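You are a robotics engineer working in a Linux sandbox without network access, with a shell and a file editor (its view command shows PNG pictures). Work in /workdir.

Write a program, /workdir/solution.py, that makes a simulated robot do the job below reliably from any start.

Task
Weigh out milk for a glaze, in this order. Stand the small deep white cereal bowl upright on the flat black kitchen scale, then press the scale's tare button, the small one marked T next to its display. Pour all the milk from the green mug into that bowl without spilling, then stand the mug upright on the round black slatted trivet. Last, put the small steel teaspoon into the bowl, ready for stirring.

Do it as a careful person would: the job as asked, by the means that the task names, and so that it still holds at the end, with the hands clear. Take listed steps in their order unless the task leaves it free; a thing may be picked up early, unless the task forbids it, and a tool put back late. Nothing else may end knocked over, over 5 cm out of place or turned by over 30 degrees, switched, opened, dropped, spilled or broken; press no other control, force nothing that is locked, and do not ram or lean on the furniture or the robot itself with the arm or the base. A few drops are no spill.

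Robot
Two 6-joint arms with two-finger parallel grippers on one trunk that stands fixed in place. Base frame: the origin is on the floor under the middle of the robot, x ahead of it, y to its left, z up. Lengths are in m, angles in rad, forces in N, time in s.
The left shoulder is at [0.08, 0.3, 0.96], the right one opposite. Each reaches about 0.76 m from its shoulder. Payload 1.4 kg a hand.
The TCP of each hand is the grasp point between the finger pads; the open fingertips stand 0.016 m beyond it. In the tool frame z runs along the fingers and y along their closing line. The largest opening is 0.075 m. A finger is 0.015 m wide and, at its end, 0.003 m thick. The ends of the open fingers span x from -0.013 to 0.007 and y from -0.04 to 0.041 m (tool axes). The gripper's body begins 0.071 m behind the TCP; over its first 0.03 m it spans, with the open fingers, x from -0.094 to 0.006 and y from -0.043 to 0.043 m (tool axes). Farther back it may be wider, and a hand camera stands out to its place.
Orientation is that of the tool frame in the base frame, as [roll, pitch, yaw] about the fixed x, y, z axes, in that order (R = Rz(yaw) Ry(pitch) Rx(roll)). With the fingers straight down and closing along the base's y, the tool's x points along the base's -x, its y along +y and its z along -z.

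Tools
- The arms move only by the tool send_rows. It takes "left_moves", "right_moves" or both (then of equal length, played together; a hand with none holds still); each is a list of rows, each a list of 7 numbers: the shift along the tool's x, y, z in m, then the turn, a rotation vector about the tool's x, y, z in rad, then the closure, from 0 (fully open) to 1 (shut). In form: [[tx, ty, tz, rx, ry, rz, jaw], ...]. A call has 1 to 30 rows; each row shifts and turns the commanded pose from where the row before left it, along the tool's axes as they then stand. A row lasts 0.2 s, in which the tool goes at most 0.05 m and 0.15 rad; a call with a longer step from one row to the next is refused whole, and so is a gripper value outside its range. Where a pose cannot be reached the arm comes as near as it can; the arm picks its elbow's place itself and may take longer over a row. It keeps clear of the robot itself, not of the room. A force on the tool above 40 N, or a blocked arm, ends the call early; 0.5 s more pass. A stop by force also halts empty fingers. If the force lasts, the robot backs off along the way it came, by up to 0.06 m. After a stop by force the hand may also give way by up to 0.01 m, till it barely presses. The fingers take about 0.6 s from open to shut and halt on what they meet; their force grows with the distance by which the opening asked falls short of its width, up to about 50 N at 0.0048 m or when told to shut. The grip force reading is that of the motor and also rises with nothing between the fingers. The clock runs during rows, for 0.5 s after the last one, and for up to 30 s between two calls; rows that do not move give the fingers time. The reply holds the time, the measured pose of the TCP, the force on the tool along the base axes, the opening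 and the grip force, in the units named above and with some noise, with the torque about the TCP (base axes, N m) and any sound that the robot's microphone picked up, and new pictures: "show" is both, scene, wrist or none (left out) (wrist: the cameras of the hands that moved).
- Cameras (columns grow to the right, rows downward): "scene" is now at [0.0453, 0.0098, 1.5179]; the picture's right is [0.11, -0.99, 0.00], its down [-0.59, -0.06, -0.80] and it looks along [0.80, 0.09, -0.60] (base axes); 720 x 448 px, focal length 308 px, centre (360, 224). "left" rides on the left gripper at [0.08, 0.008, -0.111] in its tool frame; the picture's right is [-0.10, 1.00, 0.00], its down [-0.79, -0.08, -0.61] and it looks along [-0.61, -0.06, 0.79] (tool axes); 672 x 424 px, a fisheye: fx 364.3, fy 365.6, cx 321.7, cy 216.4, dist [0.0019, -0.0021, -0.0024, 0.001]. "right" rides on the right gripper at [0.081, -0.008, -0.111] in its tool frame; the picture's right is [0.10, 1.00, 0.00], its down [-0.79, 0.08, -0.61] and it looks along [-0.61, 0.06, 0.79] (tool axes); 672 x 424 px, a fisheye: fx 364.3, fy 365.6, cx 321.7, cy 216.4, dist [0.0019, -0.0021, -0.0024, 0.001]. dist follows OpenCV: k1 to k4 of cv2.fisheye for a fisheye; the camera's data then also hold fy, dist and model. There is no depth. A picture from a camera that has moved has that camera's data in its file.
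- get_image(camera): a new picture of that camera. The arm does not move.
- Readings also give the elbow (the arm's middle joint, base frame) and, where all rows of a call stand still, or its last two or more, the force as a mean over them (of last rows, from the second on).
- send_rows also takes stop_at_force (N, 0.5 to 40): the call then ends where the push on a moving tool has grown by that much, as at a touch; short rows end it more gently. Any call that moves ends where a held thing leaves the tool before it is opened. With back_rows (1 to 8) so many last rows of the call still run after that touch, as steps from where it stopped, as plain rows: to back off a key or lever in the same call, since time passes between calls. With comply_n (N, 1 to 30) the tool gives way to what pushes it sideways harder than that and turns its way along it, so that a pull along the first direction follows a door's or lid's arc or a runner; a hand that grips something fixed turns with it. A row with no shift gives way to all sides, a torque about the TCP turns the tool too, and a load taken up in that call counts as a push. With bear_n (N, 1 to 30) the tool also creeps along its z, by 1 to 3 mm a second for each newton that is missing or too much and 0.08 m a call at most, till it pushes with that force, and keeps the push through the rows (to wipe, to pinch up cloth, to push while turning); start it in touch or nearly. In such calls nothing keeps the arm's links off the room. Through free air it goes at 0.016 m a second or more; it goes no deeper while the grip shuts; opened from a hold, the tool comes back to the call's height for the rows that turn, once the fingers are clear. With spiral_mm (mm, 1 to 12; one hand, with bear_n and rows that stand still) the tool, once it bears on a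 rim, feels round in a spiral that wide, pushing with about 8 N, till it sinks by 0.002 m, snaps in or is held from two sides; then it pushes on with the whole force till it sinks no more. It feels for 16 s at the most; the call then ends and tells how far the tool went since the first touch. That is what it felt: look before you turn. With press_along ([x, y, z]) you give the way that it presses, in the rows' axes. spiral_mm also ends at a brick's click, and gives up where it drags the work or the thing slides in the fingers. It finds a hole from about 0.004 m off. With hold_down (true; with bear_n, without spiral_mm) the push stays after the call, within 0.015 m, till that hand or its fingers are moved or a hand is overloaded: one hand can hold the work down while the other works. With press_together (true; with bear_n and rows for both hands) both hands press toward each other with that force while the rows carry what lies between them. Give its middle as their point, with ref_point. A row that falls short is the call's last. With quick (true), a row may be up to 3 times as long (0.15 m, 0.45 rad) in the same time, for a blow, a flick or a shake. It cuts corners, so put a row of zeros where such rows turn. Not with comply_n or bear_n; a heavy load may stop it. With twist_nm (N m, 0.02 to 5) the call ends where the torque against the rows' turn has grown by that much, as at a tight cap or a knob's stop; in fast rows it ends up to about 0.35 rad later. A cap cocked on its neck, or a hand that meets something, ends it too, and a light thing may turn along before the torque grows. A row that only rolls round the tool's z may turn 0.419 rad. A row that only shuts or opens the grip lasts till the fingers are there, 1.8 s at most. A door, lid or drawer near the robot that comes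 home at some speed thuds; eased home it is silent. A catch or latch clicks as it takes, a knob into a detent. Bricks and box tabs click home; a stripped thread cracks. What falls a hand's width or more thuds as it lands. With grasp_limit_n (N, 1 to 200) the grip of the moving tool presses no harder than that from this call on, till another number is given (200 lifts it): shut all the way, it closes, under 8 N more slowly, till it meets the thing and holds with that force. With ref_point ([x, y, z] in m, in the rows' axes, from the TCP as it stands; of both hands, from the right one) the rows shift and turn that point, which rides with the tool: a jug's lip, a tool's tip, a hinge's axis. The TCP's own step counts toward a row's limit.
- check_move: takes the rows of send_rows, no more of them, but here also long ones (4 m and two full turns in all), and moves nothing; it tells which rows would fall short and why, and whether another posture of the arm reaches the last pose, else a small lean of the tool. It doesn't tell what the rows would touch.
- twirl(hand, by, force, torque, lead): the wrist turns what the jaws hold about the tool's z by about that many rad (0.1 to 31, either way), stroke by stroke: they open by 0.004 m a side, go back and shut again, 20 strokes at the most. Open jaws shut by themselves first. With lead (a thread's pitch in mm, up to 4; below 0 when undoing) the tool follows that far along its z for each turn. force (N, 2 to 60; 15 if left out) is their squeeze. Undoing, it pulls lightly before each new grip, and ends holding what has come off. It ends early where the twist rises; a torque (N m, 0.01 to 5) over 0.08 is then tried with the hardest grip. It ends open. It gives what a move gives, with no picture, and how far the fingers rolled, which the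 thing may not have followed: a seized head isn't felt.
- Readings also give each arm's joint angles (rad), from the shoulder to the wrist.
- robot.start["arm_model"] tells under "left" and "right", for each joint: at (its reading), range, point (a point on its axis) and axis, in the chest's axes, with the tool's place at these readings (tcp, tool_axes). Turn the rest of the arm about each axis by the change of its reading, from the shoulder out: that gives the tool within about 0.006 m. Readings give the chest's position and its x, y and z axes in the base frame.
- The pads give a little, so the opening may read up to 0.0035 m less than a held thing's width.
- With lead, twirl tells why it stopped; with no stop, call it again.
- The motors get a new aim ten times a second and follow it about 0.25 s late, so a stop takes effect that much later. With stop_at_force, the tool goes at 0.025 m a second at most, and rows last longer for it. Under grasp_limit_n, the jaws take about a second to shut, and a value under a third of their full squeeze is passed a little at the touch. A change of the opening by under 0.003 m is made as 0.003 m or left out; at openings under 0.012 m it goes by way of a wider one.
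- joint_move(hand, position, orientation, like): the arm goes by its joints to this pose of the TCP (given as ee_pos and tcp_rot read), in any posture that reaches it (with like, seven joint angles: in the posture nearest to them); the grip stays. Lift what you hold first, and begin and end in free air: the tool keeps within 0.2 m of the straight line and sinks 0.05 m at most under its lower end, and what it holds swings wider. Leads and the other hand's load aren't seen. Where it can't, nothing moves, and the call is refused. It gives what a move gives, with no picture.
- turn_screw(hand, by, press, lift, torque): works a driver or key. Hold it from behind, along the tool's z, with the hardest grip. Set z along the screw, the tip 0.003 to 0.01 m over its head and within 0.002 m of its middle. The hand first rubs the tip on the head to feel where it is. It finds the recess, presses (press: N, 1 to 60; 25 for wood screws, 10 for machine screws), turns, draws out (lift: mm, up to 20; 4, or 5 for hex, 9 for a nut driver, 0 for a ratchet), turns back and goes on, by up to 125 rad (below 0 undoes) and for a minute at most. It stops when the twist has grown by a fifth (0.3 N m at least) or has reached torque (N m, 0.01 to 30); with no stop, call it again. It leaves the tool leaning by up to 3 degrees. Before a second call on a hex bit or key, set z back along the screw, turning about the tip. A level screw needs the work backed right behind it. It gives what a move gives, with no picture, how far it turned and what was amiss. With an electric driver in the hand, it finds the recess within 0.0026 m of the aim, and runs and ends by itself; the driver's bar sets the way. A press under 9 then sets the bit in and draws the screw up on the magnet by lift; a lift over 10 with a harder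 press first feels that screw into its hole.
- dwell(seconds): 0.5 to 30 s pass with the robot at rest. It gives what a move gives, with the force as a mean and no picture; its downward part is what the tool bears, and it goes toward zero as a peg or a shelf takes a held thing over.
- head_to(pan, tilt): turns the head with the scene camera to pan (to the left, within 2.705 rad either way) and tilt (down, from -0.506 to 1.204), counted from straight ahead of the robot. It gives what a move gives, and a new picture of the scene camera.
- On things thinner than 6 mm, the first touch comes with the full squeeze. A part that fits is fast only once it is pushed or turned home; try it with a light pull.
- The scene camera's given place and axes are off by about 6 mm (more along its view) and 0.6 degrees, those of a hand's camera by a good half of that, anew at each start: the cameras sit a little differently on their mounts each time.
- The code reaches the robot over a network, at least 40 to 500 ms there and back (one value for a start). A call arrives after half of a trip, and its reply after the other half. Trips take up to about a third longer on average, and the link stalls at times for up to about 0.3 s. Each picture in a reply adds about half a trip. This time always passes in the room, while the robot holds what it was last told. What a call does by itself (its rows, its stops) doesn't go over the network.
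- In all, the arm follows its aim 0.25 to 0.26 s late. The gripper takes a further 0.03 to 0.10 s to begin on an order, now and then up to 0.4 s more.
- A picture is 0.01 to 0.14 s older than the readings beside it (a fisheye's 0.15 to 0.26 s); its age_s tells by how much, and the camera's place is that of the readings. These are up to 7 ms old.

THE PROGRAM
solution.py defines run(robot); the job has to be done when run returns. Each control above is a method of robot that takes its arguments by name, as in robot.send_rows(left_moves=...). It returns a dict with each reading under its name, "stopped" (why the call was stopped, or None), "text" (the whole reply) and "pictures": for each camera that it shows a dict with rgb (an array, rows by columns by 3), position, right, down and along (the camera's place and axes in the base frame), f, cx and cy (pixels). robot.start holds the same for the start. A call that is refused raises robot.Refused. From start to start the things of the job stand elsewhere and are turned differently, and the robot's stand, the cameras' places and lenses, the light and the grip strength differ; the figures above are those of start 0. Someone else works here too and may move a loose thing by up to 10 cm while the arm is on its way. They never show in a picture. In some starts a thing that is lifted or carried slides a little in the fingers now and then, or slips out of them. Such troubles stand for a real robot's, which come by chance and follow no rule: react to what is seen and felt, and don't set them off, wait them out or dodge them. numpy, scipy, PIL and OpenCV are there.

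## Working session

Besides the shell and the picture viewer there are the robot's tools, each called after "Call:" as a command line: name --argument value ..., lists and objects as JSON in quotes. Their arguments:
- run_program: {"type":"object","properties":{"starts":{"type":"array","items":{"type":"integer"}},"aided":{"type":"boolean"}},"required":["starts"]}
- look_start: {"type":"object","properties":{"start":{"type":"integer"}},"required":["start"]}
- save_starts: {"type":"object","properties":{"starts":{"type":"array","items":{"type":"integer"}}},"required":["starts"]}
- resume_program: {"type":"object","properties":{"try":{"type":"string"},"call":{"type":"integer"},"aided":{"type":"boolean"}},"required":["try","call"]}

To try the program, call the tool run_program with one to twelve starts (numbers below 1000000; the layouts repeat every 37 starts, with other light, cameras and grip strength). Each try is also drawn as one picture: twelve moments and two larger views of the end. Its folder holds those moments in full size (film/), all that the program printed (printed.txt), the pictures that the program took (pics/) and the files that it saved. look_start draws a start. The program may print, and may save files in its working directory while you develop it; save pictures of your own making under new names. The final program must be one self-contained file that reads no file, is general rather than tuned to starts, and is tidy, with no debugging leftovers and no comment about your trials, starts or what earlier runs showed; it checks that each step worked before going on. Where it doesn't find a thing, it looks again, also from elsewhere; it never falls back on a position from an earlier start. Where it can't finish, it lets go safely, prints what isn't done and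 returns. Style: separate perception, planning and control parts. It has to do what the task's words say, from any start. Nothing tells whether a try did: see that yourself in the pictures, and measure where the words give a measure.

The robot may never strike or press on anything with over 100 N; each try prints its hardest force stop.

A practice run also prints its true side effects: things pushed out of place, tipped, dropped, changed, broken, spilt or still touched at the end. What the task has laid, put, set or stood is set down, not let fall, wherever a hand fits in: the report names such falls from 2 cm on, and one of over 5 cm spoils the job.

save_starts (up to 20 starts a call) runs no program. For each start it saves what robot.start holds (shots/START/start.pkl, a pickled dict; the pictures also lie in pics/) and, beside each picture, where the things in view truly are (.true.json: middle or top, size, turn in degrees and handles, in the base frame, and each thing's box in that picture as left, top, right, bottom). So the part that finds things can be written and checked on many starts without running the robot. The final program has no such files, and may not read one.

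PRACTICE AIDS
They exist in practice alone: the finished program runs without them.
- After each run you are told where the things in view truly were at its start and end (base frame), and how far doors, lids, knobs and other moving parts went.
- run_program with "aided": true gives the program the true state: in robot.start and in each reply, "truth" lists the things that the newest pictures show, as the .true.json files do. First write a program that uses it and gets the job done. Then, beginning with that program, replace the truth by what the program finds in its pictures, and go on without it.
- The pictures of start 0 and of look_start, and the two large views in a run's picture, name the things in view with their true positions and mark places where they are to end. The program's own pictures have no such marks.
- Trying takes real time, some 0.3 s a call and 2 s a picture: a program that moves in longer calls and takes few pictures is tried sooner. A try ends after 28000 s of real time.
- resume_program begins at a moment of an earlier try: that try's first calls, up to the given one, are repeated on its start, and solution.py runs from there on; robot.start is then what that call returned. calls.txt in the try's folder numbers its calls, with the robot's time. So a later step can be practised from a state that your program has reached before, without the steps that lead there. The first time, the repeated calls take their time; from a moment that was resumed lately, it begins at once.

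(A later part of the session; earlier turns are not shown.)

```bash
cd /workdir && cat src/b_see.py
```

```text
# ======================================================================================
# Perception
# ======================================================================================

class Camera:
    """A pinhole or fisheye camera; the pose's axes are right, down and along."""

    def __init__(self, data, pose=None):
        self.data = data
        if pose is None:
            u, _, vt = np.linalg.svd(np.column_stack([data["right"], data["down"], data["along"]]))
            pose = Pose(data["position"], u @ vt)
        self.pose = pose
        self.focal = np.array([data["f"], data.get("fy", data["f"])])
        self.fisheye = data.get("model") == "fisheye"
        self.centre = np.array([data["cx"], data["cy"]]) - (0.0 if self.fisheye else 0.5)

    def at(self, pose):
        return Camera(self.data, pose)

    def project(self, points):
        v = (points - self.pose.p) @ self.pose.R
        if not self.fisheye:
            return v[..., :2] / np.maximum(v[..., 2:], 0.02) * self.focal + self.centre
        r = np.maximum(np.hypot(v[..., 0], v[..., 1]), 1e-9)
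        angle = np.arctan2(r, v[..., 2])
        bent = angle * np.polyval([*self.data["dist"][::-1], 1.0], np.minimum(angle, 1.3) ** 2)
        return v[..., :2] * (bent / r)[..., None] * self.focal + self.centre

    def pixels_per_metre(self, points):
        return self.focal[0] / np.linalg.norm(points - self.pose.p, axis=-1)


def sample(image, pixels, border=cv2.BORDER_REPLICATE):
    grid = np.ascontiguousarray(pixels, np.float32).reshape(-1, pixels.shape[-2], 2)
    values = cv2.remap(image, grid, None, cv2.INTER_LINEAR, borderMode=border)
    return values.reshape(pixels.shape[:-1] + image.shape[2:])


class Picture:
    """A picture, with maps in which each kind of thing stands out from the wooden top."""

    def __init__(self, data, source):
        self.source = source
        self.camera = self.nominal = Camera(data)
        self.rgb = cv2.GaussianBlur(data["rgb"].astype(np.float32), (0, 0), 0.8)
        red, green, blue = cv2.split(np.log(self.rgb + 12))
        self.maps = {"grey": blue - 1.15 * red, "dark": -0.6 * red, "white": 1.5 * blue - red,
                     "green": 2 * green - 2.3 * red, "bright": 0.6 * green, "steel": blue - 1.55 * red,
                     "glaze": np.minimum(green - red + 0.1, green - blue - 0.2)}
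        self.free = np.ones(red.shape, np.float32)

    def covered(self, solids):
        """Which pixels these solids cover. Each is the convex hull of some points."""
        mask = np.zeros(self.free.shape, np.uint8)
        for pixels in map(self.camera.project, solids):
            cv2.fillConvexPoly(mask, cv2.convexHull(np.clip(pixels, -3000, 3000).astype(np.int32)), 1)
        return mask

    def hide(self, solids):
        """Leave out of account what these solids cover."""
        self.free = 1.0 - cv2.dilate(self.covered(solids), np.ones((7, 7), np.uint8)).astype(np.float32)

    def sees(self, pixels):
        return sample(self.free, pixels, cv2.BORDER_CONSTANT) > 0.99

    def values(self, kind, points):
        """A map's values at points in the base frame, and whether they are in view."""
        pixels = self.camera.project(points)
        return sample(self.maps[kind], pixels), self.sees(pixels)

    def contrast(self, kind, pixels, normals, gap):
        """How much more of this kind the inside of each outline point shows than the outside."""
        inner, outer = pixels - gap * normals, pixels + gap * normals
        step = sample(self.maps[kind], inner) - sample(self.maps[kind], outer)
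        return np.clip(step, -0.6, 0.6) * (self.sees(inner) & self.sees(outer))

    def edges(self, kind, pixels, normals, reach):
        """Along each normal, the distance to the best edge within `reach` pixels, and whether there is one."""
        offsets = np.arange(-reach - 4, reach + 4.01, 0.5)
        line = pixels[:, None] + normals[:, None] * offsets[:, None]
        values, seen = sample(self.maps[kind], line), self.sees(line)
        steps = (values[:, 4:-12] - values[:, 12:-4]) * (seen[:, 4:-12] & seen[:, 12:-4])
        offsets = offsets[8:-8]
        best = np.argmax(steps * (1 - 0.3 * (offsets / reach) ** 2), axis=1)
        rows = np.arange(len(pixels))
        colours = sample(self.rgb, line)[rows[:, None], best[:, None] + np.arange(2, 15)]
        span = colours[:, 0] - colours[:, -1]
        mix = np.einsum("nkc,nc->nk", colours - colours[:, -1:], span) / (np.sum(span ** 2, 1)[:, None] + 1e-6)
        return offsets[best] + 0.5 * (np.clip(mix, 0, 1).sum(1) - 6.5), steps[rows, best] > 0.15


class Outline:
    """A closed curve on a thing, the kind of map that is high inside it, and how far the visible
    edge lies outside it (for the middle line of a round bar)."""

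    def __init__(self, points, kind, swell=0.0, used=None):
        self.points, self.kind, self.swell = points, kind, swell
        self.used = np.ones(len(points), bool) if used is None else used

    def seen(self, camera, points):
        """Pixels and outward normals, given the curve's points in the base frame."""
        pixels = camera.project(points)
        along = np.roll(pixels, -1, axis=-2) - np.roll(pixels, 1, axis=-2)
        normals = along[..., ::-1] * [1, -1] / (np.linalg.norm(along, axis=-1, keepdims=True) + 1e-9)
        outward = np.sum(normals * (pixels - pixels.mean(-2, keepdims=True)), axis=(-1, -2), keepdims=True)
        normals = normals * np.sign(outward)
        return pixels + normals * self.swell * camera.pixels_per_metre(points)[..., None], normals


def outlines(name, eye):
    """The outlines of a thing in its own frame, as they show from `eye` (in that frame).
    Level outlines are left out where they are seen too nearly edge on."""
    if name == "mug":
        facing = azimuth(eye)
        half = np.arccos(MUG_R / max(norm(eye[:2]), 1.05 * MUG_R))
        foot = arc(MUG_R - 0.003, 0.002, facing - half, facing + half, 21)
        wall = arc(MUG_R, 0.008, facing - half, facing + half, 2)
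        rim = arc(MUG_R + 0.0003, MUG_H, facing + half, facing - half, 21)
        return [Outline(spread(np.vstack([foot, wall[1:], rim, wall[:1]]), 72), "green")]
    if name == "bowl":
        rim = Outline(circle(BOWL_R - 0.002, BOWL_H - 0.0005, 64), "white", 0.002)
        return [rim] if eye[2] - BOWL_H > 0.14 * norm(eye[:2]) else []
    if eye[2] - SCALE_H < 0.25 * norm(eye[:2]):
        return []
    if name == "trivet":
        return [Outline(circle(TRIVET_R - 0.004, TRIVET_H - 0.0035, 64), "grey", 0.004)]
    plate = rounded_rectangle(SCALE_W - 0.002, SCALE_D - 0.002, 0.019, SCALE_H - 0.001)
    display = rounded_rectangle(DISPLAY_W, DISPLAY_D, 0.0005, 0.0) + DISPLAY_AT
    return [Outline(spread(plate, 80), "grey", 0.001), Outline(spread(display, 28), "bright")]


def finger_outlines(opening):
    """The fingers as their own camera sees them, in tool axes."""
    loop = spread(FINGER_EDGE, 44) + [0, opening / 2, 0]
    return [Outline(loop * [1, sign, 1], "dark", used=loop[:, 2] > -0.042) for sign in (1, -1)]


def placed(points, places, yaws):
    """Copies of a set of points, one for each upright pose."""
    c, s = np.cos(yaws)[:, None], np.sin(yaws)[:, None]
    x, y, z = points.T
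    return places[:, None] + np.stack([c * x - s * y, s * x + c * y, z + 0 * c], axis=-1)


def table_grid(region, step):
    """Points on the table within a region (x from, x to, y from, y to), as rows and columns."""
    xs, ys = np.arange(region[0], region[1], step), np.arange(region[2], region[3], step)
    return np.stack(np.meshgrid(xs, ys, [TABLE_Z], indexing="ij"), axis=-1)[:, :, 0]


def both_ways(reach, step):
    return step * np.arange(-int(reach / step), int(reach / step) + 1)


def region_round(p, reach):
    return p[0] - reach, p[0] + reach, p[1] - reach, p[1] + reach


class Belief:
    """A Kalman filter over where the things are and how far the cameras and hands lie from where
    they are read. Every picture corrects all of it, by the edges of the things in view."""

    RESTING = np.array([1e-4, 1e-4, 1e-4, 0.02, 0.02, 2e-4])
    LEANING = np.array([0.2, 0.2, 1e-4, 0.02, 0.02, 0.005])
    HELD = np.array([0.1, 0.1, 0.1, 0.005, 0.005, 0.005])
    OFFSETS = np.array([0.005, 0.008, 0.008, 0.036, 0.02, 0.042])
    FLEX, PLAY = np.array([0.015, 0.015, 0.06]), 0.003
    TOOL = np.array([0.005] * 3 + [0.003] * 3)
    DRIFT = np.array([0.004] * 3 + [0.0013] * 3)
    SUPPORTED = 0.5

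    def __init__(self, link):
        self.link = link
        self.kinematics = {side: Kinematics(link.reply, side) for side in SIDES}
        self.home_jacobians = {side: arm.jacobian(arm.home) for side, arm in self.kinematics.items()}
        spreads = {"scene": [0.011] * 3 + [0.007] * 3}
        for side in SIDES:
            spreads[side] = np.r_[self.OFFSETS, self.FLEX, self.PLAY, self.TOOL]
            spreads[side + " drift"] = self.DRIFT
            spreads[side + " camera"] = [0.007] * 3 + [0.004] * 3
        spreads.update({name: self.RESTING for name in (*OUTLINED, "spoon")})
        ends = np.cumsum([len(s) for s in spreads.values()])
        self.block = {name: slice(end - len(s), end) for (name, s), end in zip(spreads.items(), ends)}
        self.mean = np.zeros(ends[-1])
        self.cov = np.diag(np.concatenate(list(spreads.values())) ** 2)
        self.anchor, self.carrier, self.last_joints = {}, {}, {}

    # ---- the hands

    def drift_kept(self, side, q):
        """The share of the hand's unexplained error at the last picture that still holds at q."""
        last = self.last_joints.get(side)
        return 0.0 if last is None else np.exp(-norm(q - last) ** 2 / 0.6)

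    def hand_errors(self, side, q, R):
        """The matrix that takes the state to the twist from a hand's reading to its true pose: offsets of
        the joints, their flex, play in the first one, offsets of the tool, and a drift. At the arm's
        home the wrist's offsets only turn the hand."""
        J = self.kinematics[side].jacobian(q)
        offsets, matrix = J.copy(), np.zeros((6, len(self.mean)))
        offsets[3:, 3:] -= self.home_jacobians[side][3:, 3:]
        matrix[:, self.block[side]] = np.hstack([offsets, -J[:, 1:4] * J[5, 1:4], J[:, :1] * self.link.swung[side],
                                                 np.kron(np.eye(2), R)])
        matrix[:, self.block[side + " drift"]] = np.eye(6) * self.drift_kept(side, q)
        return matrix

    def present_errors(self, side):
        return self.hand_errors(side, read_joints(self.link.reply, side), read_pose(self.link.reply, side).R)

    def hand(self, side):
        return read_pose(self.link.reply, side).twisted(self.present_errors(side) @ self.mean)

    def camera(self, picture):
        """The true camera of a picture, and how its twist depends on the state: by way of
        its mount, and by way of the hand that carries it."""
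        side, pose = picture.source, picture.nominal.pose
        by_mount, by_hand = np.zeros((2, 6, len(self.mean)))
        by_mount[:, self.block["scene" if side == "scene" else side + " camera"]] = np.kron(np.eye(2), pose.R)
        pose = pose.twisted(by_mount @ self.mean)
        if side != "scene":
            read = read_pose(self.link.reply, side)
            pose = self.hand(side) @ read.inverse() @ pose
            by_hand = self.present_errors(side)
            by_hand[3:] += np.cross(by_hand[:3].T, pose.p - read.p).T
        return picture.nominal.at(pose), by_mount, by_hand

    # ---- the things

    def knows(self, name):
        return name in self.anchor

    def resting(self):
        return [name for name in self.anchor if name not in self.carrier]

    def carried(self, side):
        return next((name for name, carrier in self.carrier.items() if carrier == side), None)

    def in_hand(self, name):
        """A held thing's pose in tool axes."""
        return Pose(np.zeros(3)).twisted(self.mean[self.block[name]]) @ self.anchor[name]

    def slide(self, name):
        """How far the middle of a held thing has moved in the fingers since they shut on it."""
        middle = 0.04 * UP
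        return norm(self.in_hand(name) @ middle - self.anchor[name] @ middle)

    def thing(self, name):
        if name in self.carrier:
            return self.hand(self.carrier[name]) @ self.in_hand(name)
        return self.anchor[name].twisted(self.mean[self.block[name]])

    def thing_errors(self, name):
        """How a thing's twist depends on the state, and the point about which it turns."""
        if name not in self.carrier:
            return np.eye(len(self.mean))[self.block[name]], self.thing(name).p
        hand, matrix = self.hand(self.carrier[name]), self.present_errors(self.carrier[name])
        matrix[:, self.block[name]] = np.kron(np.eye(2), hand.R)
        return matrix, hand.p

    def put(self, name, pose, carrier=None):
        """Start a thing's estimate afresh: standing, leaning or in a hand."""
        block = self.block[name]
        spreads = self.LEANING if pose.tilt > 0.01 else self.RESTING + [0, 0, 0.2 * (name == "scale"), 0, 0, 0]
        self.forget(name)
        if carrier:
            self.carrier[name], pose, spreads = carrier, self.hand(carrier).inverse() @ pose, self.HELD
        self.anchor[name] = pose
        self.mean[block] = self.cov[block, :] = self.cov[:, block] = 0
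        self.cov[block, block] = np.diag(spreads ** 2)

    def forget(self, name):
        self.anchor.pop(name, None)
        self.carrier.pop(name, None)

    def turn_to(self, name, yaw):
        self.anchor[name] = self.anchor[name] @ upright(np.zeros(3), yaw - self.thing(name).yaw)

    def height_under(self, points):
        """The height of what things at these points would stand on."""
        heights = np.full(points.shape[:-1], TABLE_Z)
        for name, height in (("scale", SCALE_H), ("trivet", TRIVET_H)):
            if self.knows(name):
                inside = distance_to(name, self.thing(name), points * [1, 1, 0] + (TABLE_Z + height / 2) * UP) < 0
                heights = np.where(inside, TABLE_Z + height, heights)
        return heights

    def gaps(self, points, ignore=()):
        """How far points lie from the table and from the things on it."""
        gaps = np.ones(points.shape[:-1]) if "table" in ignore else points[..., 2] - TABLE_Z
        for name in self.resting():
            for part in {name, *PARTS.get(name, [])} - set(ignore):
                gaps = np.minimum(gaps, distance_to(part, self.thing(name), points))
        return gaps

    def unhidden(self, points, eye, names, behind=0.0):
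        """Whether the line of sight to each point, drawn on behind it, misses these things."""
        toward = (eye - points) / np.linalg.norm(eye - points, axis=-1, keepdims=True)
        rays = points[..., None, :] + np.arange(-behind, 0.2, 0.006)[:, None] * toward[..., None, :]
        clear = np.ones(points.shape[:-1], bool)
        for name in filter(self.knows, names):
            clear &= distance_to(name, self.thing(name), rays).min(-1) > 0.003
        return clear

    # ---- taking in a picture

    def take(self, source):
        """The newest picture of a camera, with the robot's own parts masked."""
        picture = Picture(self.link.reply["pictures"][source], source)
        for side in SIDES:
            q, block = read_joints(self.link.reply, side), self.block[side + " drift"]
            kept = self.drift_kept(side, q)
            self.mean[block] *= kept
            self.cov[block, :] *= kept
            self.cov[:, block] *= kept
            self.cov[block, block] += np.diag((1.02 - kept ** 2) * self.DRIFT ** 2)
            self.last_joints[side] = q
        self.mask_robot(picture)
        return picture

    def mask_robot(self, picture):
        picture.camera = self.camera(picture)[0]
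        ball = np.vstack([np.eye(3), -np.eye(3)])
        finger = np.vstack([spread(FINGER_EDGE, 40), [[0.004, 0.027, -0.054], [0.004, 0.026, -0.07]]])
        body = np.array(list(product((-0.094, 0.006), (-0.06, 0.06), (-0.066, -0.085))))
        parts = []
        for side in SIDES if picture.source == "scene" else [picture.source]:
            hand, shift = self.hand(side), [0, self.link.reply[side + "_opening"] / 2, 0]
            parts += [hand @ ((finger + shift) * [1, sign, 1]) for sign in (1, -1)] + [hand @ body]
            if picture.source == "scene":
                joints = self.kinematics[side].chain(read_joints(self.link.reply, side))[0]
                joints = np.vstack([joints, hand @ [[-0.044, 0, -0.1], [0.085, 0, -0.115]]])
                parts += [np.vstack([a + r * ball, b + r * ball])
                          for a, b, r in zip(joints, joints[1:], (0.06, 0.06, 0.055, 0.045, 0.022))]
        picture.hide(parts)

    def curves(self, picture, name):
        """A thing's outlines, or the fingers', each with its points in the base frame."""
        if name == "fingers":
            hand = self.hand(picture.source)
            return [(o, hand @ o.points) for o in finger_outlines(self.link.reply[picture.source + "_opening"])]
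        pose = self.thing(name)
        return [(o, pose @ o.points) for o in outlines(name, pose.inverse() @ picture.camera.pose.p)]

    def measure(self, picture, name, reach):
        """Edge misfits (in standard deviations) with their gradients, and the number of points in view."""
        camera, by_mount, by_hand = self.camera(picture)
        picture.camera = camera
        misfits, gradients, in_view = [np.zeros(0)], [np.zeros((0, len(self.mean)))], 0
        for outline, points in self.curves(picture, name):
            pixels, normals = outline.seen(camera, points)
            offsets, found = picture.edges(outline.kind, pixels, normals, reach)
            visible = outline.used & picture.sees(pixels - 3 * normals) & picture.sees(pixels + 3 * normals)
            visible &= self.unhidden(points, camera.pose.p, {"bowl", "mug"} - {name})
            in_view += visible.sum()
            keep = found & visible
            if not keep.any():
                continue
            points, normals = points[keep], normals[keep]
            moves = camera.project(points + 1e-5 * np.eye(3)[:, None]) - camera.project(points)
            g = np.einsum("knc,nc->nk", moves, normals) / 1e-5
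            rows = -np.hstack([np.cross(points - camera.pose.p, g), g])
            if name == "fingers":
                rows, model_error = rows @ by_mount, 0.0002
            else:
                by_thing, pivot = self.thing_errors(name)
                rows = rows @ (by_mount + by_hand) + np.hstack([np.cross(points - pivot, g), g]) @ by_thing
                model_error = 0.0006
            deviation = np.hypot(0.5, model_error * camera.pixels_per_metre(points))
            misfits.append(offsets[keep] / deviation)
            gradients.append(rows / deviation[:, None])
        return np.concatenate(misfits), np.vstack(gradients), in_view

    def support(self, picture, name):
        """The share of a thing's visible outline that lies on edges, or None if too little is in view."""
        misfits, _, in_view = self.measure(picture, name, 3)
        return np.sum(np.abs(misfits) < 2) / in_view if in_view >= 20 else None

    def align(self, picture, names, by, block):
        """Turn the camera, by way of one block of the state, until the outlines lie near their edges."""
        camera, variances = picture.camera, np.diag(by @ self.cov @ by.T)
        pans = both_ways(min(2.5 * np.sqrt(variances[:3].sum() / 3 + variances[3:].sum() / 0.06), 0.17), 0.01)
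        rolls = both_ways(1.8 * np.sqrt(variances[:3].sum()), 0.04)
        turns = np.array(sorted(product(pans, pans, rolls), key=norm)) @ camera.pose.R.T
        scores = np.zeros(len(turns))
        for name in names:
            for outline, points in self.curves(picture, name):
                pixels, normals = outline.seen(camera, points)
                turned = points - np.cross(turns[:, None], points - camera.pose.p)
                moved = pixels + camera.project(turned) - camera.project(points)
                scores += picture.contrast(outline.kind, moved, normals, 4) @ outline.used
        self.mean[block] += np.linalg.lstsq(by[:, block], np.r_[turns[np.argmax(scores)], 0, 0, 0], rcond=None)[0]

    def fit(self, picture, names, reaches=(10, 6, 3, 3), align=None):
        """One filter update from the edges of these things. Those that do not lie where they were
        believed to are left out; returns the support of each."""
        prior, information = self.mean.copy(), np.linalg.inv(self.cov)
        supports, names = {}, list(names)
        while names:
            if align:
                self.align(picture, names, *align)
            for reach in reaches:
                parts = [self.measure(picture, name, reach) for name in names]
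                misfit, H = np.concatenate([p[0] for p in parts]), np.vstack([p[1] for p in parts])
                step = np.zeros(len(prior))
                for width in (reach, reach / 2, reach / 3):
                    weight = 0.2 / (1 + ((misfit - H @ step) / width) ** 2)
                    normal = information + H.T @ (H * weight[:, None])
                    step = np.linalg.solve(normal, H.T @ (weight * misfit) - information @ (self.mean - prior))
                self.mean += step
            supports.update({name: self.support(picture, name) for name in names})
            worst = min(names, key=lambda name: -1 if supports[name] is None else supports[name])
            if (supports[worst] or 0) >= self.SUPPORTED:
                self.cov = np.linalg.inv(normal)
                self.cov = (self.cov + self.cov.T) / 2
                break
            names = [name for name in names if name != worst and supports[name] is not None]
            self.mean = prior.copy()
            picture.camera = self.camera(picture)[0]
        picture.camera = self.camera(picture)[0]
        return supports

    def fit_fingers(self, picture):
        """Learn how a hand's camera sits on its mount from the fingers in its picture."""
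        picture.hide([])
        self.fit(picture, ["fingers"], align=(self.camera(picture)[1], self.block[picture.source + " camera"]))
        self.mask_robot(picture)

    def likeliest_slide(self, picture, name):
        """The twist in the plane of the finger pads by which a held thing's outlines show best."""
        hand, camera = self.hand(self.carrier[name]), picture.camera
        shifts = np.arange(-0.021, 0.022, 0.007)
        slides = [np.array([0, pivot, 0, x, 0, z]) for pivot, x, z in product(rad(range(-48, 49, 8)), shifts, shifts)]

        def score(slide):
            pose = hand @ Pose(np.zeros(3)).twisted(self.mean[self.block[name]] + slide) @ self.anchor[name]
            return sum(picture.contrast(outline.kind, *outline.seen(camera, pose @ outline.points), gap).mean()
                       for outline, gap in product(outlines(name, pose.inverse() @ camera.pose.p), (8, 18)))

        return max(slides, key=score)

    def track(self, picture, name):
        """Fit a held thing where it was held, and if it shows badly there, also where it may have slid to."""
        self.cov[self.block[name], self.block[name]] += np.diag(self.HELD ** 2)
        mean, cov, outcomes = self.mean.copy(), self.cov.copy(), []
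        for slid in (False, True):
            self.mean, self.cov = mean.copy(), cov.copy()
            if slid:
                self.mean[self.block[name]] += self.likeliest_slide(picture, name)
            support = self.fit(picture, [name], (30, 18, 10, 6, 3, 3))[name]
            if not slid or (support or 0) > max(outcomes[0][0], self.SUPPORTED) + 0.1:
                outcomes.append((support, self.mean, self.cov))
            if support is None or support > 0.85:
                break
        support, self.mean, self.cov = outcomes[-1]
        picture.camera = self.camera(picture)[0]
        return support

    def update(self, picture):
        """Take in all things that a picture shows; returns the support of each. Of held things,
        only the mug shows well enough to be followed in the fingers."""
        held = ["mug"] if "mug" in self.carrier else []
        resting = [name for name in OUTLINED if name in self.resting()]
        if picture.source == "scene":
            return self.fit(picture, held + resting)
        supports = {name: self.track(picture, name) for name in held if self.carrier[name] == picture.source}
        by_hand = self.camera(picture)[2], self.block[picture.source + " drift"]
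        return {**supports, **self.fit(picture, resting, (14, 10, 6, 3, 3), align=by_hand)}

    # ---- finding a thing anew

    def search(self, picture, name, region):
        """The poses on the table, within a region, at which a thing's outlines show best."""
        camera, step = picture.camera, 0.012 if name == "scale" else 0.008
        places = table_grid(region, step).reshape(-1, 3)
        eyes = camera.pose.p - places
        gap = max(2.0, 0.7 * step * camera.pixels_per_metre(places.mean(0)))
        if name == "scale":
            yaws = np.outer(np.arange(0, 2 * np.pi, rad(10)), np.ones(len(places)))
        else:
            yaws = np.arctan2(eyes[:, 1], eyes[:, 0])[None]
        scores = np.zeros(yaws.shape)
        for outline in outlines(name, np.array([norm(eyes.mean(0)[:2]), 0, eyes[0, 2]])):
            kind = "dark" if name == "trivet" else outline.kind
            for score, yaw in zip(scores, yaws):
                points = placed(outline.points[::2], places, yaw)
                score += picture.contrast(kind, *outline.seen(camera, points), gap).sum(1)
        best, poses = scores.max(0), []
        for _ in range(3):
            k = np.argmax(best)
            poses.append(upright(places[k], yaws[np.argmax(scores[:, k]), k]))
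            best = np.where(np.linalg.norm(places - places[k], axis=1) < 0.04, -np.inf, best)
        return poses

    def stances(self, name, pose, eye):
        """The ways in which a thing may stand that shows at this pose on the table. A bowl or a mug
        may also stand on a flat thing, or lean on its edge."""
        if name not in ("bowl", "mug"):
            return [pose]
        rise = (eye - pose.p) / (eye - pose.p)[2]
        pose = upright(pose.p, self.thing(name).yaw) if self.knows(name) else pose
        raised = pose.shifted(SCALE_H * rise)
        uphill = sum(step * (self.height_under(pose.p + step) > TABLE_Z) for step in circle(0.07, 0, 24))
        leaning = [pose.turned(lean * np.cross(unit(uphill), UP), pose.p + 0.06 * UP).shifted(0.006 * rise)
                   for lean in rad([12, 25]) if norm(uphill) > 0.01]
        return [raised if self.height_under(raised.p) > TABLE_Z else pose, *leaning]

    def locate(self, picture, name, region):
        """Find a thing anew within a region. Nothing changes if it does not show there."""
        if name == "spoon":
            pose = find_spoon(self, picture, region)
            if pose:
                self.put(name, pose)
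            return pose is not None
        before = best = self.mean, self.cov, self.anchor
        least = self.SUPPORTED + 0.1
        for place in self.search(picture, name, region):
            for pose in self.stances(name, place, picture.camera.pose.p):
                self.mean, self.cov, self.anchor = (part.copy() for part in before)
                self.put(name, pose)
                support = (self.fit(picture, [name])[name] or 0) - 0.15 * (pose.tilt > 0.01)
                if support >= least:
                    least, best = support, (self.mean, self.cov, self.anchor)
            self.mean, self.cov, self.anchor = best
            picture.camera = self.camera(picture)[0]
            if best is not before:
                return True
        return False
```

```bash
cd /workdir && cp dev/sol.py solution.py && python -m py_compile solution.py && grep -n "open(\|pickle\|truth" solution.py | grep -v "arm.open\|def open"; awk 'length>120' solution.py; md5sum solution.py
```

```text
92e2d563fbdbf93dd46ab17dce6cd255  solution.py
```

Call:
run_program --starts '[222,223,224,225,226,227,228,229,230,231,232,233]'

```text
start 222: the program ran to its end; ended at 376 s after 204 calls; force stops 0; side effects: teaspoon was let fall 3 cm into its place; picture: runs/061_start222/film.png
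truly, at the start (base frame, m): cereal bowl middle [0.713, 0.344, 0.914], turned -99.0 degrees; kitchen scale middle [0.717, 0.122, 0.889], turned -102.0 degrees; kitchen scale tare button middle [0.622, 0.086, 0.899], slid to -0.0 (shut 0.0, open 0.002); mug middle [0.678, -0.067, 0.927], turned -10.0 degrees; trivet middle [0.639, -0.257, 0.889], turned 43.0 degrees; teaspoon middle [0.551, 0.18, 0.887], turned 90.0 degrees
truly, at the end (base frame, m): cereal bowl middle [0.709, 0.104, 0.932], turned -127.0 degrees; kitchen scale middle [0.717, 0.122, 0.889], turned -102.0 degrees; kitchen scale tare button middle [0.622, 0.086, 0.899], slid to -0.0 (shut 0.0, open 0.002); mug middle [0.618, -0.26, 0.945], turned -167.0 degrees; trivet middle [0.639, -0.257, 0.889], turned 43.0 degrees; teaspoon middle [0.734, 0.117, 0.94], turned -145.0 degrees
truly, parts that move: kitchen scale tare button slides from 0 (shut) to 2 (open) mm: -0 at the start, -0 to 2 on the way, -0 at the end; cutlery drawer slides from 0 (shut) to 400 (open) mm: 0 at the start, 0 to 0 on the way, 0 at the end

start 223: the program ran to its end; ended at 334 s after 204 calls; force stops 0; side effects: none; picture: runs/061_start223/film.png
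truly, at the start (base frame, m): cereal bowl middle [0.684, 0.336, 0.914], turned 80.0 degrees; kitchen scale middle [0.697, 0.079, 0.889], turned -96.0 degrees; kitchen scale tare button middle [0.606, 0.033, 0.899], slid to -0.0 (shut 0.0, open 0.002); mug middle [0.617, -0.084, 0.927], turned 15.0 degrees; trivet middle [0.632, -0.271, 0.889], turned 173.0 degrees; teaspoon middle [0.56, 0.261, 0.887], turned 99.0 degrees; cutlery drawer middle [0.731, 0.099, 0.725], slid to 0.0 (shut 0.0, open 0.4)
truly, at the end (base frame, m): cereal bowl middle [0.702, 0.072, 0.932], turned 49.0 degrees; kitchen scale middle [0.697, 0.079, 0.889], turned -96.0 degrees; kitchen scale tare button middle [0.606, 0.033, 0.899], slid to -0.0 (shut 0.0, open 0.002); mug middle [0.613, -0.276, 0.945], turned -165.0 degrees; trivet middle [0.632, -0.271, 0.889], turned 173.0 degrees; teaspoon middle [0.703, 0.038, 0.946], turned 95.0 degrees
truly, parts that move: kitchen scale tare button slides from 0 (shut) to 2 (open) mm: -0 at the start, -0 to 1.5 on the way, -0 at the end; cutlery drawer slides from 0 (shut) to 400 (open) mm: 0 at the start, 0 to 0 on the way, 0 at the end

start 224: the program ran to its end; ended at 446 s after 230 calls; force stops 0; side effects: none; picture: runs/061_start224/film.png
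truly, at the start (base frame, m): cereal bowl middle [0.665, 0.329, 0.914], turned -3.0 degrees; kitchen scale middle [0.68, 0.05, 0.889], turned -90.0 degrees; kitchen scale tare button middle [0.594, -0.005, 0.899], slid to -0.0 (shut 0.0, open 0.002); mug middle [0.816, -0.16, 0.927], turned -28.0 degrees; trivet middle [0.611, -0.323, 0.889], turned -13.0 degrees; teaspoon middle [0.54, 0.13, 0.887], turned 90.0 degrees
truly, at the end (base frame, m): cereal bowl middle [0.695, 0.045, 0.932], turned -33.0 degrees; kitchen scale middle [0.68, 0.05, 0.889], turned -90.0 degrees; kitchen scale tare button middle [0.594, -0.005, 0.899], slid to -0.0 (shut 0.0, open 0.002); mug middle [0.59, -0.32, 0.945], turned 179.0 degrees; trivet middle [0.611, -0.323, 0.889], turned -13.0 degrees; teaspoon middle [0.694, 0.008, 0.947], turned 83.0 degrees
truly, parts that move: kitchen scale tare button slides from 0 (shut) to 2 (open) mm: -0 at the start, -0 to 2 on the way, -0 at the end; cutlery drawer slides from 0 (shut) to 400 (open) mm: 0 at the start, 0 to 0 on the way, 0 at the end

start 225: the program ran to its end; ended at 324 s after 194 calls; force stops 0; side effects: none; picture: runs/061_start225/film.png
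truly, at the start (base frame, m): cereal bowl middle [0.689, 0.275, 0.914], turned 109.0 degrees; kitchen scale middle [0.612, 0.037, 0.889], turned -90.0 degrees; kitchen scale tare button middle [0.526, -0.018, 0.899], slid to -0.0 (shut 0.0, open 0.002); mug middle [0.736, -0.182, 0.927], turned -113.0 degrees; trivet middle [0.554, -0.281, 0.889], turned -180.0 degrees; teaspoon middle [0.538, 0.241, 0.887], turned -69.0 degrees; cutlery drawer middle [0.731, 0.099, 0.725], slid to 0.0 (shut 0.0, open 0.4)
truly, at the end (base frame, m): cereal bowl middle [0.618, 0.034, 0.932], turned 82.0 degrees; kitchen scale middle [0.612, 0.037, 0.889], turned -90.0 degrees; kitchen scale tare button middle [0.526, -0.018, 0.899], slid to -0.0 (shut 0.0, open 0.002); mug middle [0.533, -0.273, 0.945], turned 166.0 degrees; trivet middle [0.554, -0.281, 0.889], turned -180.0 degrees; teaspoon middle [0.65, 0.053, 0.947], turned -143.0 degrees
truly, parts that move: kitchen scale tare button slides from 0 (shut) to 2 (open) mm: -0 at the start, -0 to 1.9 on the way, -0 at the end; cutlery drawer slides from 0 (shut) to 400 (open) mm: 0 at the start, 0 to 0 on the way, 0 at the end

start 226: the program ran to its end; ended at 321 s after 201 calls; force stops 0; side effects: none; picture: runs/061_start226/film.png
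truly, at the start (base frame, m): cereal bowl middle [0.623, 0.332, 0.914], turned -168.0 degrees; kitchen scale middle [0.68, 0.046, 0.889], turned -90.0 degrees; kitchen scale tare button middle [0.594, -0.009, 0.899], slid to -0.0 (shut 0.0, open 0.002); mug middle [0.748, -0.157, 0.927], turned -89.0 degrees; trivet middle [0.584, -0.258, 0.889], turned -78.0 degrees; teaspoon middle [0.507, 0.055, 0.887], turned -109.0 degrees
truly, at the end (base frame, m): cereal bowl middle [0.693, 0.04, 0.932], turned 158.0 degrees; kitchen scale middle [0.68, 0.046, 0.889], turned -90.0 degrees; kitchen scale tare button middle [0.594, -0.009, 0.899], slid to -0.0 (shut 0.0, open 0.002); mug middle [0.563, -0.259, 0.945], turned -178.0 degrees; trivet middle [0.584, -0.258, 0.889], turned -78.0 degrees; teaspoon middle [0.699, 0.011, 0.946], turned 81.0 degrees
truly, parts that move: kitchen scale tare button slides from 0 (shut) to 2 (open) mm: -0 at the start, -0 to 1.7 on the way, -0 at the end; cutlery drawer slides from 0 (shut) to 400 (open) mm: 0 at the start, 0 to 0 on the way, 0 at the end

start 227: the program ran to its end; ended at 265 s after 165 calls; force stops 0; side effects: none; picture: runs/061_start227/film.png
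truly, at the start (base frame, m): cereal bowl middle [0.625, 0.386, 0.914], turned -124.0 degrees; kitchen scale middle [0.68, 0.117, 0.889], turned -92.0 degrees; kitchen scale tare button middle [0.592, 0.065, 0.899], slid to -0.0 (shut 0.0, open 0.002); mug middle [0.745, -0.041, 0.927], turned 178.0 degrees; trivet middle [0.578, -0.242, 0.889], turned 76.0 degrees; teaspoon middle [0.523, 0.107, 0.887], turned -77.0 degrees
truly, at the end (base frame, m): cereal bowl middle [0.678, 0.105, 0.932], turned -147.0 degrees; kitchen scale middle [0.68, 0.117, 0.889], turned -92.0 degrees; kitchen scale tare button middle [0.592, 0.065, 0.899], slid to -0.0 (shut 0.0, open 0.002); mug middle [0.558, -0.245, 0.945], turned -173.0 degrees; trivet middle [0.578, -0.242, 0.889], turned 76.0 degrees; teaspoon middle [0.706, 0.132, 0.948], turned -133.0 degrees
truly, parts that move: kitchen scale tare button slides from 0 (shut) to 2 (open) mm: -0 at the start, -0 to 1.6 on the way, -0 at the end; cutlery drawer slides from 0 (shut) to 400 (open) mm: 0 at the start, 0 to 0 on the way, 0 at the end

start 228: the program ran to its end; ended at 333 s after 199 calls; force stops 0; side effects: none; picture: runs/061_start228/film.png
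truly, at the start (base frame, m): cereal bowl middle [0.653, 0.388, 0.914], turned 4.0 degrees; kitchen scale middle [0.698, 0.15, 0.889], turned -90.0 degrees; kitchen scale tare button middle [0.612, 0.095, 0.899], slid to -0.0 (shut 0.0, open 0.002); mug middle [0.681, -0.024, 0.927], turned -74.0 degrees; trivet middle [0.632, -0.218, 0.889], turned 71.0 degrees; teaspoon middle [0.555, 0.22, 0.887], turned 95.0 degrees
truly, at the end (base frame, m): cereal bowl middle [0.687, 0.129, 0.932], turned -26.0 degrees; kitchen scale middle [0.698, 0.15, 0.889], turned -90.0 degrees; kitchen scale tare button middle [0.612, 0.095, 0.899], slid to -0.0 (shut 0.0, open 0.002); mug middle [0.615, -0.226, 0.945], turned -152.0 degrees; trivet middle [0.632, -0.218, 0.889], turned 71.0 degrees; teaspoon middle [0.697, 0.095, 0.947], turned 109.0 degrees
truly, parts that move: kitchen scale tare button slides from 0 (shut) to 2 (open) mm: -0 at the start, -0 to 0.4 on the way, -0 at the end; cutlery drawer slides from 0 (shut) to 400 (open) mm: 0 at the start, 0 to 0 on the way, 0 at the end

start 229: the program ran to its end; ended at 262 s after 169 calls; force stops 0; side effects: none; picture: runs/061_start229/film.png
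truly, at the start (base frame, m): cereal bowl middle [0.685, 0.355, 0.914], turned 6.0 degrees; kitchen scale middle [0.68, 0.135, 0.889], turned -90.0 degrees; kitchen scale tare button middle [0.594, 0.08, 0.899], slid to -0.0 (shut 0.0, open 0.002); mug middle [0.641, -0.026, 0.927], turned -158.0 degrees; trivet middle [0.714, -0.228, 0.889], turned -180.0 degrees; teaspoon middle [0.523, 0.307, 0.887], turned -115.0 degrees
truly, at the end (base frame, m): cereal bowl middle [0.67, 0.119, 0.932], turned -20.0 degrees; kitchen scale middle [0.68, 0.135, 0.889], turned -90.0 degrees; kitchen scale tare button middle [0.594, 0.08, 0.899], slid to -0.0 (shut 0.0, open 0.002); mug middle [0.693, -0.236, 0.945], turned -162.0 degrees; trivet middle [0.714, -0.228, 0.889], turned -180.0 degrees; teaspoon middle [0.674, 0.08, 0.948], turned 90.0 degrees
truly, parts that move: kitchen scale tare button slides from 0 (shut) to 2 (open) mm: -0 at the start, -0 to 1.6 on the way, -0 at the end; cutlery drawer slides from 0 (shut) to 400 (open) mm: 0 at the start, 0 to 0 on the way, 0 at the end

start 230: the program ran to its end; ended at 420 s after 229 calls; force stops 0; side effects: none; picture: runs/061_start230/film.png
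truly, at the start (base frame, m): cereal bowl middle [0.697, 0.307, 0.914], turned -14.0 degrees; kitchen scale middle [0.693, 0.105, 0.889], turned -97.0 degrees; kitchen scale tare button middle [0.601, 0.061, 0.899], slid to -0.0 (shut 0.0, open 0.002); mug middle [0.745, -0.068, 0.927], turned 6.0 degrees; trivet middle [0.567, -0.205, 0.889], turned -90.0 degrees; teaspoon middle [0.514, 0.201, 0.887], turned 90.0 degrees; cutlery drawer middle [0.731, 0.049, 0.725], slid to 0.0 (shut 0.0, open 0.4)
truly, at the end (base frame, m): cereal bowl middle [0.688, 0.09, 0.932], turned -31.0 degrees; kitchen scale middle [0.693, 0.105, 0.889], turned -97.0 degrees; kitchen scale tare button middle [0.601, 0.061, 0.899], slid to -0.0 (shut 0.0, open 0.002); mug middle [0.548, -0.21, 0.945], turned -164.0 degrees; trivet middle [0.567, -0.205, 0.889], turned -90.0 degrees; teaspoon middle [0.698, 0.059, 0.946], turned 101.0 degrees
truly, parts that move: kitchen scale tare button slides from 0 (shut) to 2 (open) mm: -0 at the start, -0 to 1.4 on the way, -0 at the end; cutlery drawer slides from 0 (shut) to 400 (open) mm: 0 at the start, 0 to 0 on the way, 0 at the end

start 231: the program ran to its end; ended at 375 s after 184 calls; force stops 0; side effects: none; picture: runs/061_start231/film.png
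truly, at the start (base frame, m): cereal bowl middle [0.677, 0.399, 0.914], turned -169.0 degrees; kitchen scale middle [0.68, 0.128, 0.889], turned -90.0 degrees; kitchen scale tare button middle [0.594, 0.073, 0.899], slid to -0.0 (shut 0.0, open 0.002); mug middle [0.715, -0.055, 0.927], turned 178.0 degrees; trivet middle [0.573, -0.241, 0.889], turned -168.0 degrees; teaspoon middle [0.54, 0.208, 0.887], turned 90.0 degrees
truly, at the end (base frame, m): cereal bowl middle [0.679, 0.116, 0.932], turned 160.0 degrees; kitchen scale middle [0.68, 0.128, 0.889], turned -90.0 degrees; kitchen scale tare button middle [0.594, 0.073, 0.899], slid to -0.0 (shut 0.0, open 0.002); mug middle [0.552, -0.243, 0.945], turned -176.0 degrees; trivet middle [0.573, -0.241, 0.889], turned -168.0 degrees; teaspoon middle [0.707, 0.138, 0.947], turned -136.0 degrees
truly, parts that move: kitchen scale tare button slides from 0 (shut) to 2 (open) mm: -0 at the start, -0 to 1.8 on the way, -0 at the end; cutlery drawer slides from 0 (shut) to 400 (open) mm: 0 at the start, 0 to 0 on the way, 0 at the end
Setback: send_rows was stopped: stopped in row 13 (right hand): the arm was blocked; the commanded pose is now the measured one.

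start 232: the program ran to its end; ended at 307 s after 175 calls; force stops 0; side effects: none; picture: runs/061_start232/film.png
truly, at the start (base frame, m): cereal bowl middle [0.569, 0.382, 0.914], turned 48.0 degrees; kitchen scale middle [0.638, 0.1, 0.889], turned -90.0 degrees; kitchen scale tare button middle [0.552, 0.045, 0.899], slid to -0.0 (shut 0.0, open 0.002); mug middle [0.734, -0.15, 0.927], turned -153.0 degrees; trivet middle [0.551, -0.22, 0.889], turned 3.0 degrees; teaspoon middle [0.498, 0.18, 0.887], turned 90.0 degrees
truly, at the end (base frame, m): cereal bowl middle [0.649, 0.101, 0.932], turned 23.0 degrees; kitchen scale middle [0.638, 0.1, 0.889], turned -90.0 degrees; kitchen scale tare button middle [0.552, 0.045, 0.899], slid to -0.0 (shut 0.0, open 0.002); mug middle [0.533, -0.21, 0.945], turned 163.0 degrees; trivet middle [0.551, -0.22, 0.889], turned 3.0 degrees; teaspoon middle [0.661, 0.128, 0.941], turned -123.0 degrees
truly, parts that move: kitchen scale tare button slides from 0 (shut) to 2 (open) mm: -0 at the start, -0 to 2 on the way, -0 at the end; cutlery drawer slides from 0 (shut) to 400 (open) mm: 0 at the start, 0 to 0 on the way, 0 at the end

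start 233: the program ran to its end; ended at 302 s after 188 calls; force stops 0; side effects: none; picture: runs/061_start233/film.png
truly, at the start (base frame, m): cereal bowl middle [0.676, 0.373, 0.914], turned -93.0 degrees; kitchen scale middle [0.68, 0.184, 0.889], turned -90.0 degrees; kitchen scale tare button middle [0.594, 0.129, 0.899], slid to -0.0 (shut 0.0, open 0.002); mug middle [0.717, 0.023, 0.927], turned 87.0 degrees; trivet middle [0.66, -0.147, 0.889], turned -175.0 degrees; teaspoon middle [0.511, 0.314, 0.887], turned -108.0 degrees
truly, at the end (base frame, m): cereal bowl middle [0.669, 0.162, 0.932], turned -117.0 degrees; kitchen scale middle [0.68, 0.184, 0.889], turned -90.0 degrees; kitchen scale tare button middle [0.594, 0.129, 0.899], slid to -0.0 (shut 0.0, open 0.002); mug middle [0.642, -0.155, 0.945], turned -151.0 degrees; trivet middle [0.66, -0.147, 0.889], turned -175.0 degrees; teaspoon middle [0.69, 0.19, 0.947], turned -121.0 degrees
truly, parts that move: kitchen scale tare button slides from 0 (shut) to 2 (open) mm: -0 at the start, -0 to 1.4 on the way, -0 at the end; cutlery drawer slides from 0 (shut) to 400 (open) mm: 0 at the start, 0 to 0 on the way, 0 at the end
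```

```bash
cd /workdir && md5sum solution.py dev/sol.py && cat dev/ends.py && python dev/ends.py /tmp/m.png '061_*' && for d in runs/061_*; do echo $d; cat $d/printed.txt; done
```

```text
92e2d563fbdbf93dd46ab17dce6cd255  solution.py
92e2d563fbdbf93dd46ab17dce6cd255  dev/sol.py
import sys,glob,cv2,numpy as np,json,os
# last left picture (spoon in bowl), the picture of the mug at full tilt, and the end scene
ds=sorted(sum([glob.glob(f'/workdir/runs/{p}') for p in sys.argv[2:]],[])); T=[]
for d in ds:
    L=sorted(glob.glob(d+'/pics/*_left.png')); R=sorted(glob.glob(d+'/pics/*_right.json'))
    f=sorted(glob.glob(d+'/film/*.png'))[-1]
    a=cv2.resize(cv2.imread(L[-1]),(400,252),interpolation=cv2.INTER_AREA); s=cv2.imread(f); h,w=s.shape[:2]
    s=cv2.resize(s[int(.22*h):int(.72*h),int(.3*w):int(.9*w)],(400,252),interpolation=cv2.INTER_AREA)
    cv2.putText(a,d.split('/')[-1],(4,16),0,.55,(0,255,255),2); T.append(np.hstack([a,s]))
if len(T)%2: T.append(T[0]*0)
cv2.imwrite(sys.argv[1],np.vstack([np.hstack(T[i:i+2]) for i in range(0,len(T),2)]))
runs/061_start222
runs/061_start223
runs/061_start224
runs/061_start225
runs/061_start226
runs/061_start227
runs/061_start228
runs/061_start229
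runs/061_start230
runs/061_start231
Setback: send_rows was stopped: stopped in row 13 (right hand): the arm was blocked; the commanded pose is now the measured one.
runs/061_start232
runs/061_start233
```

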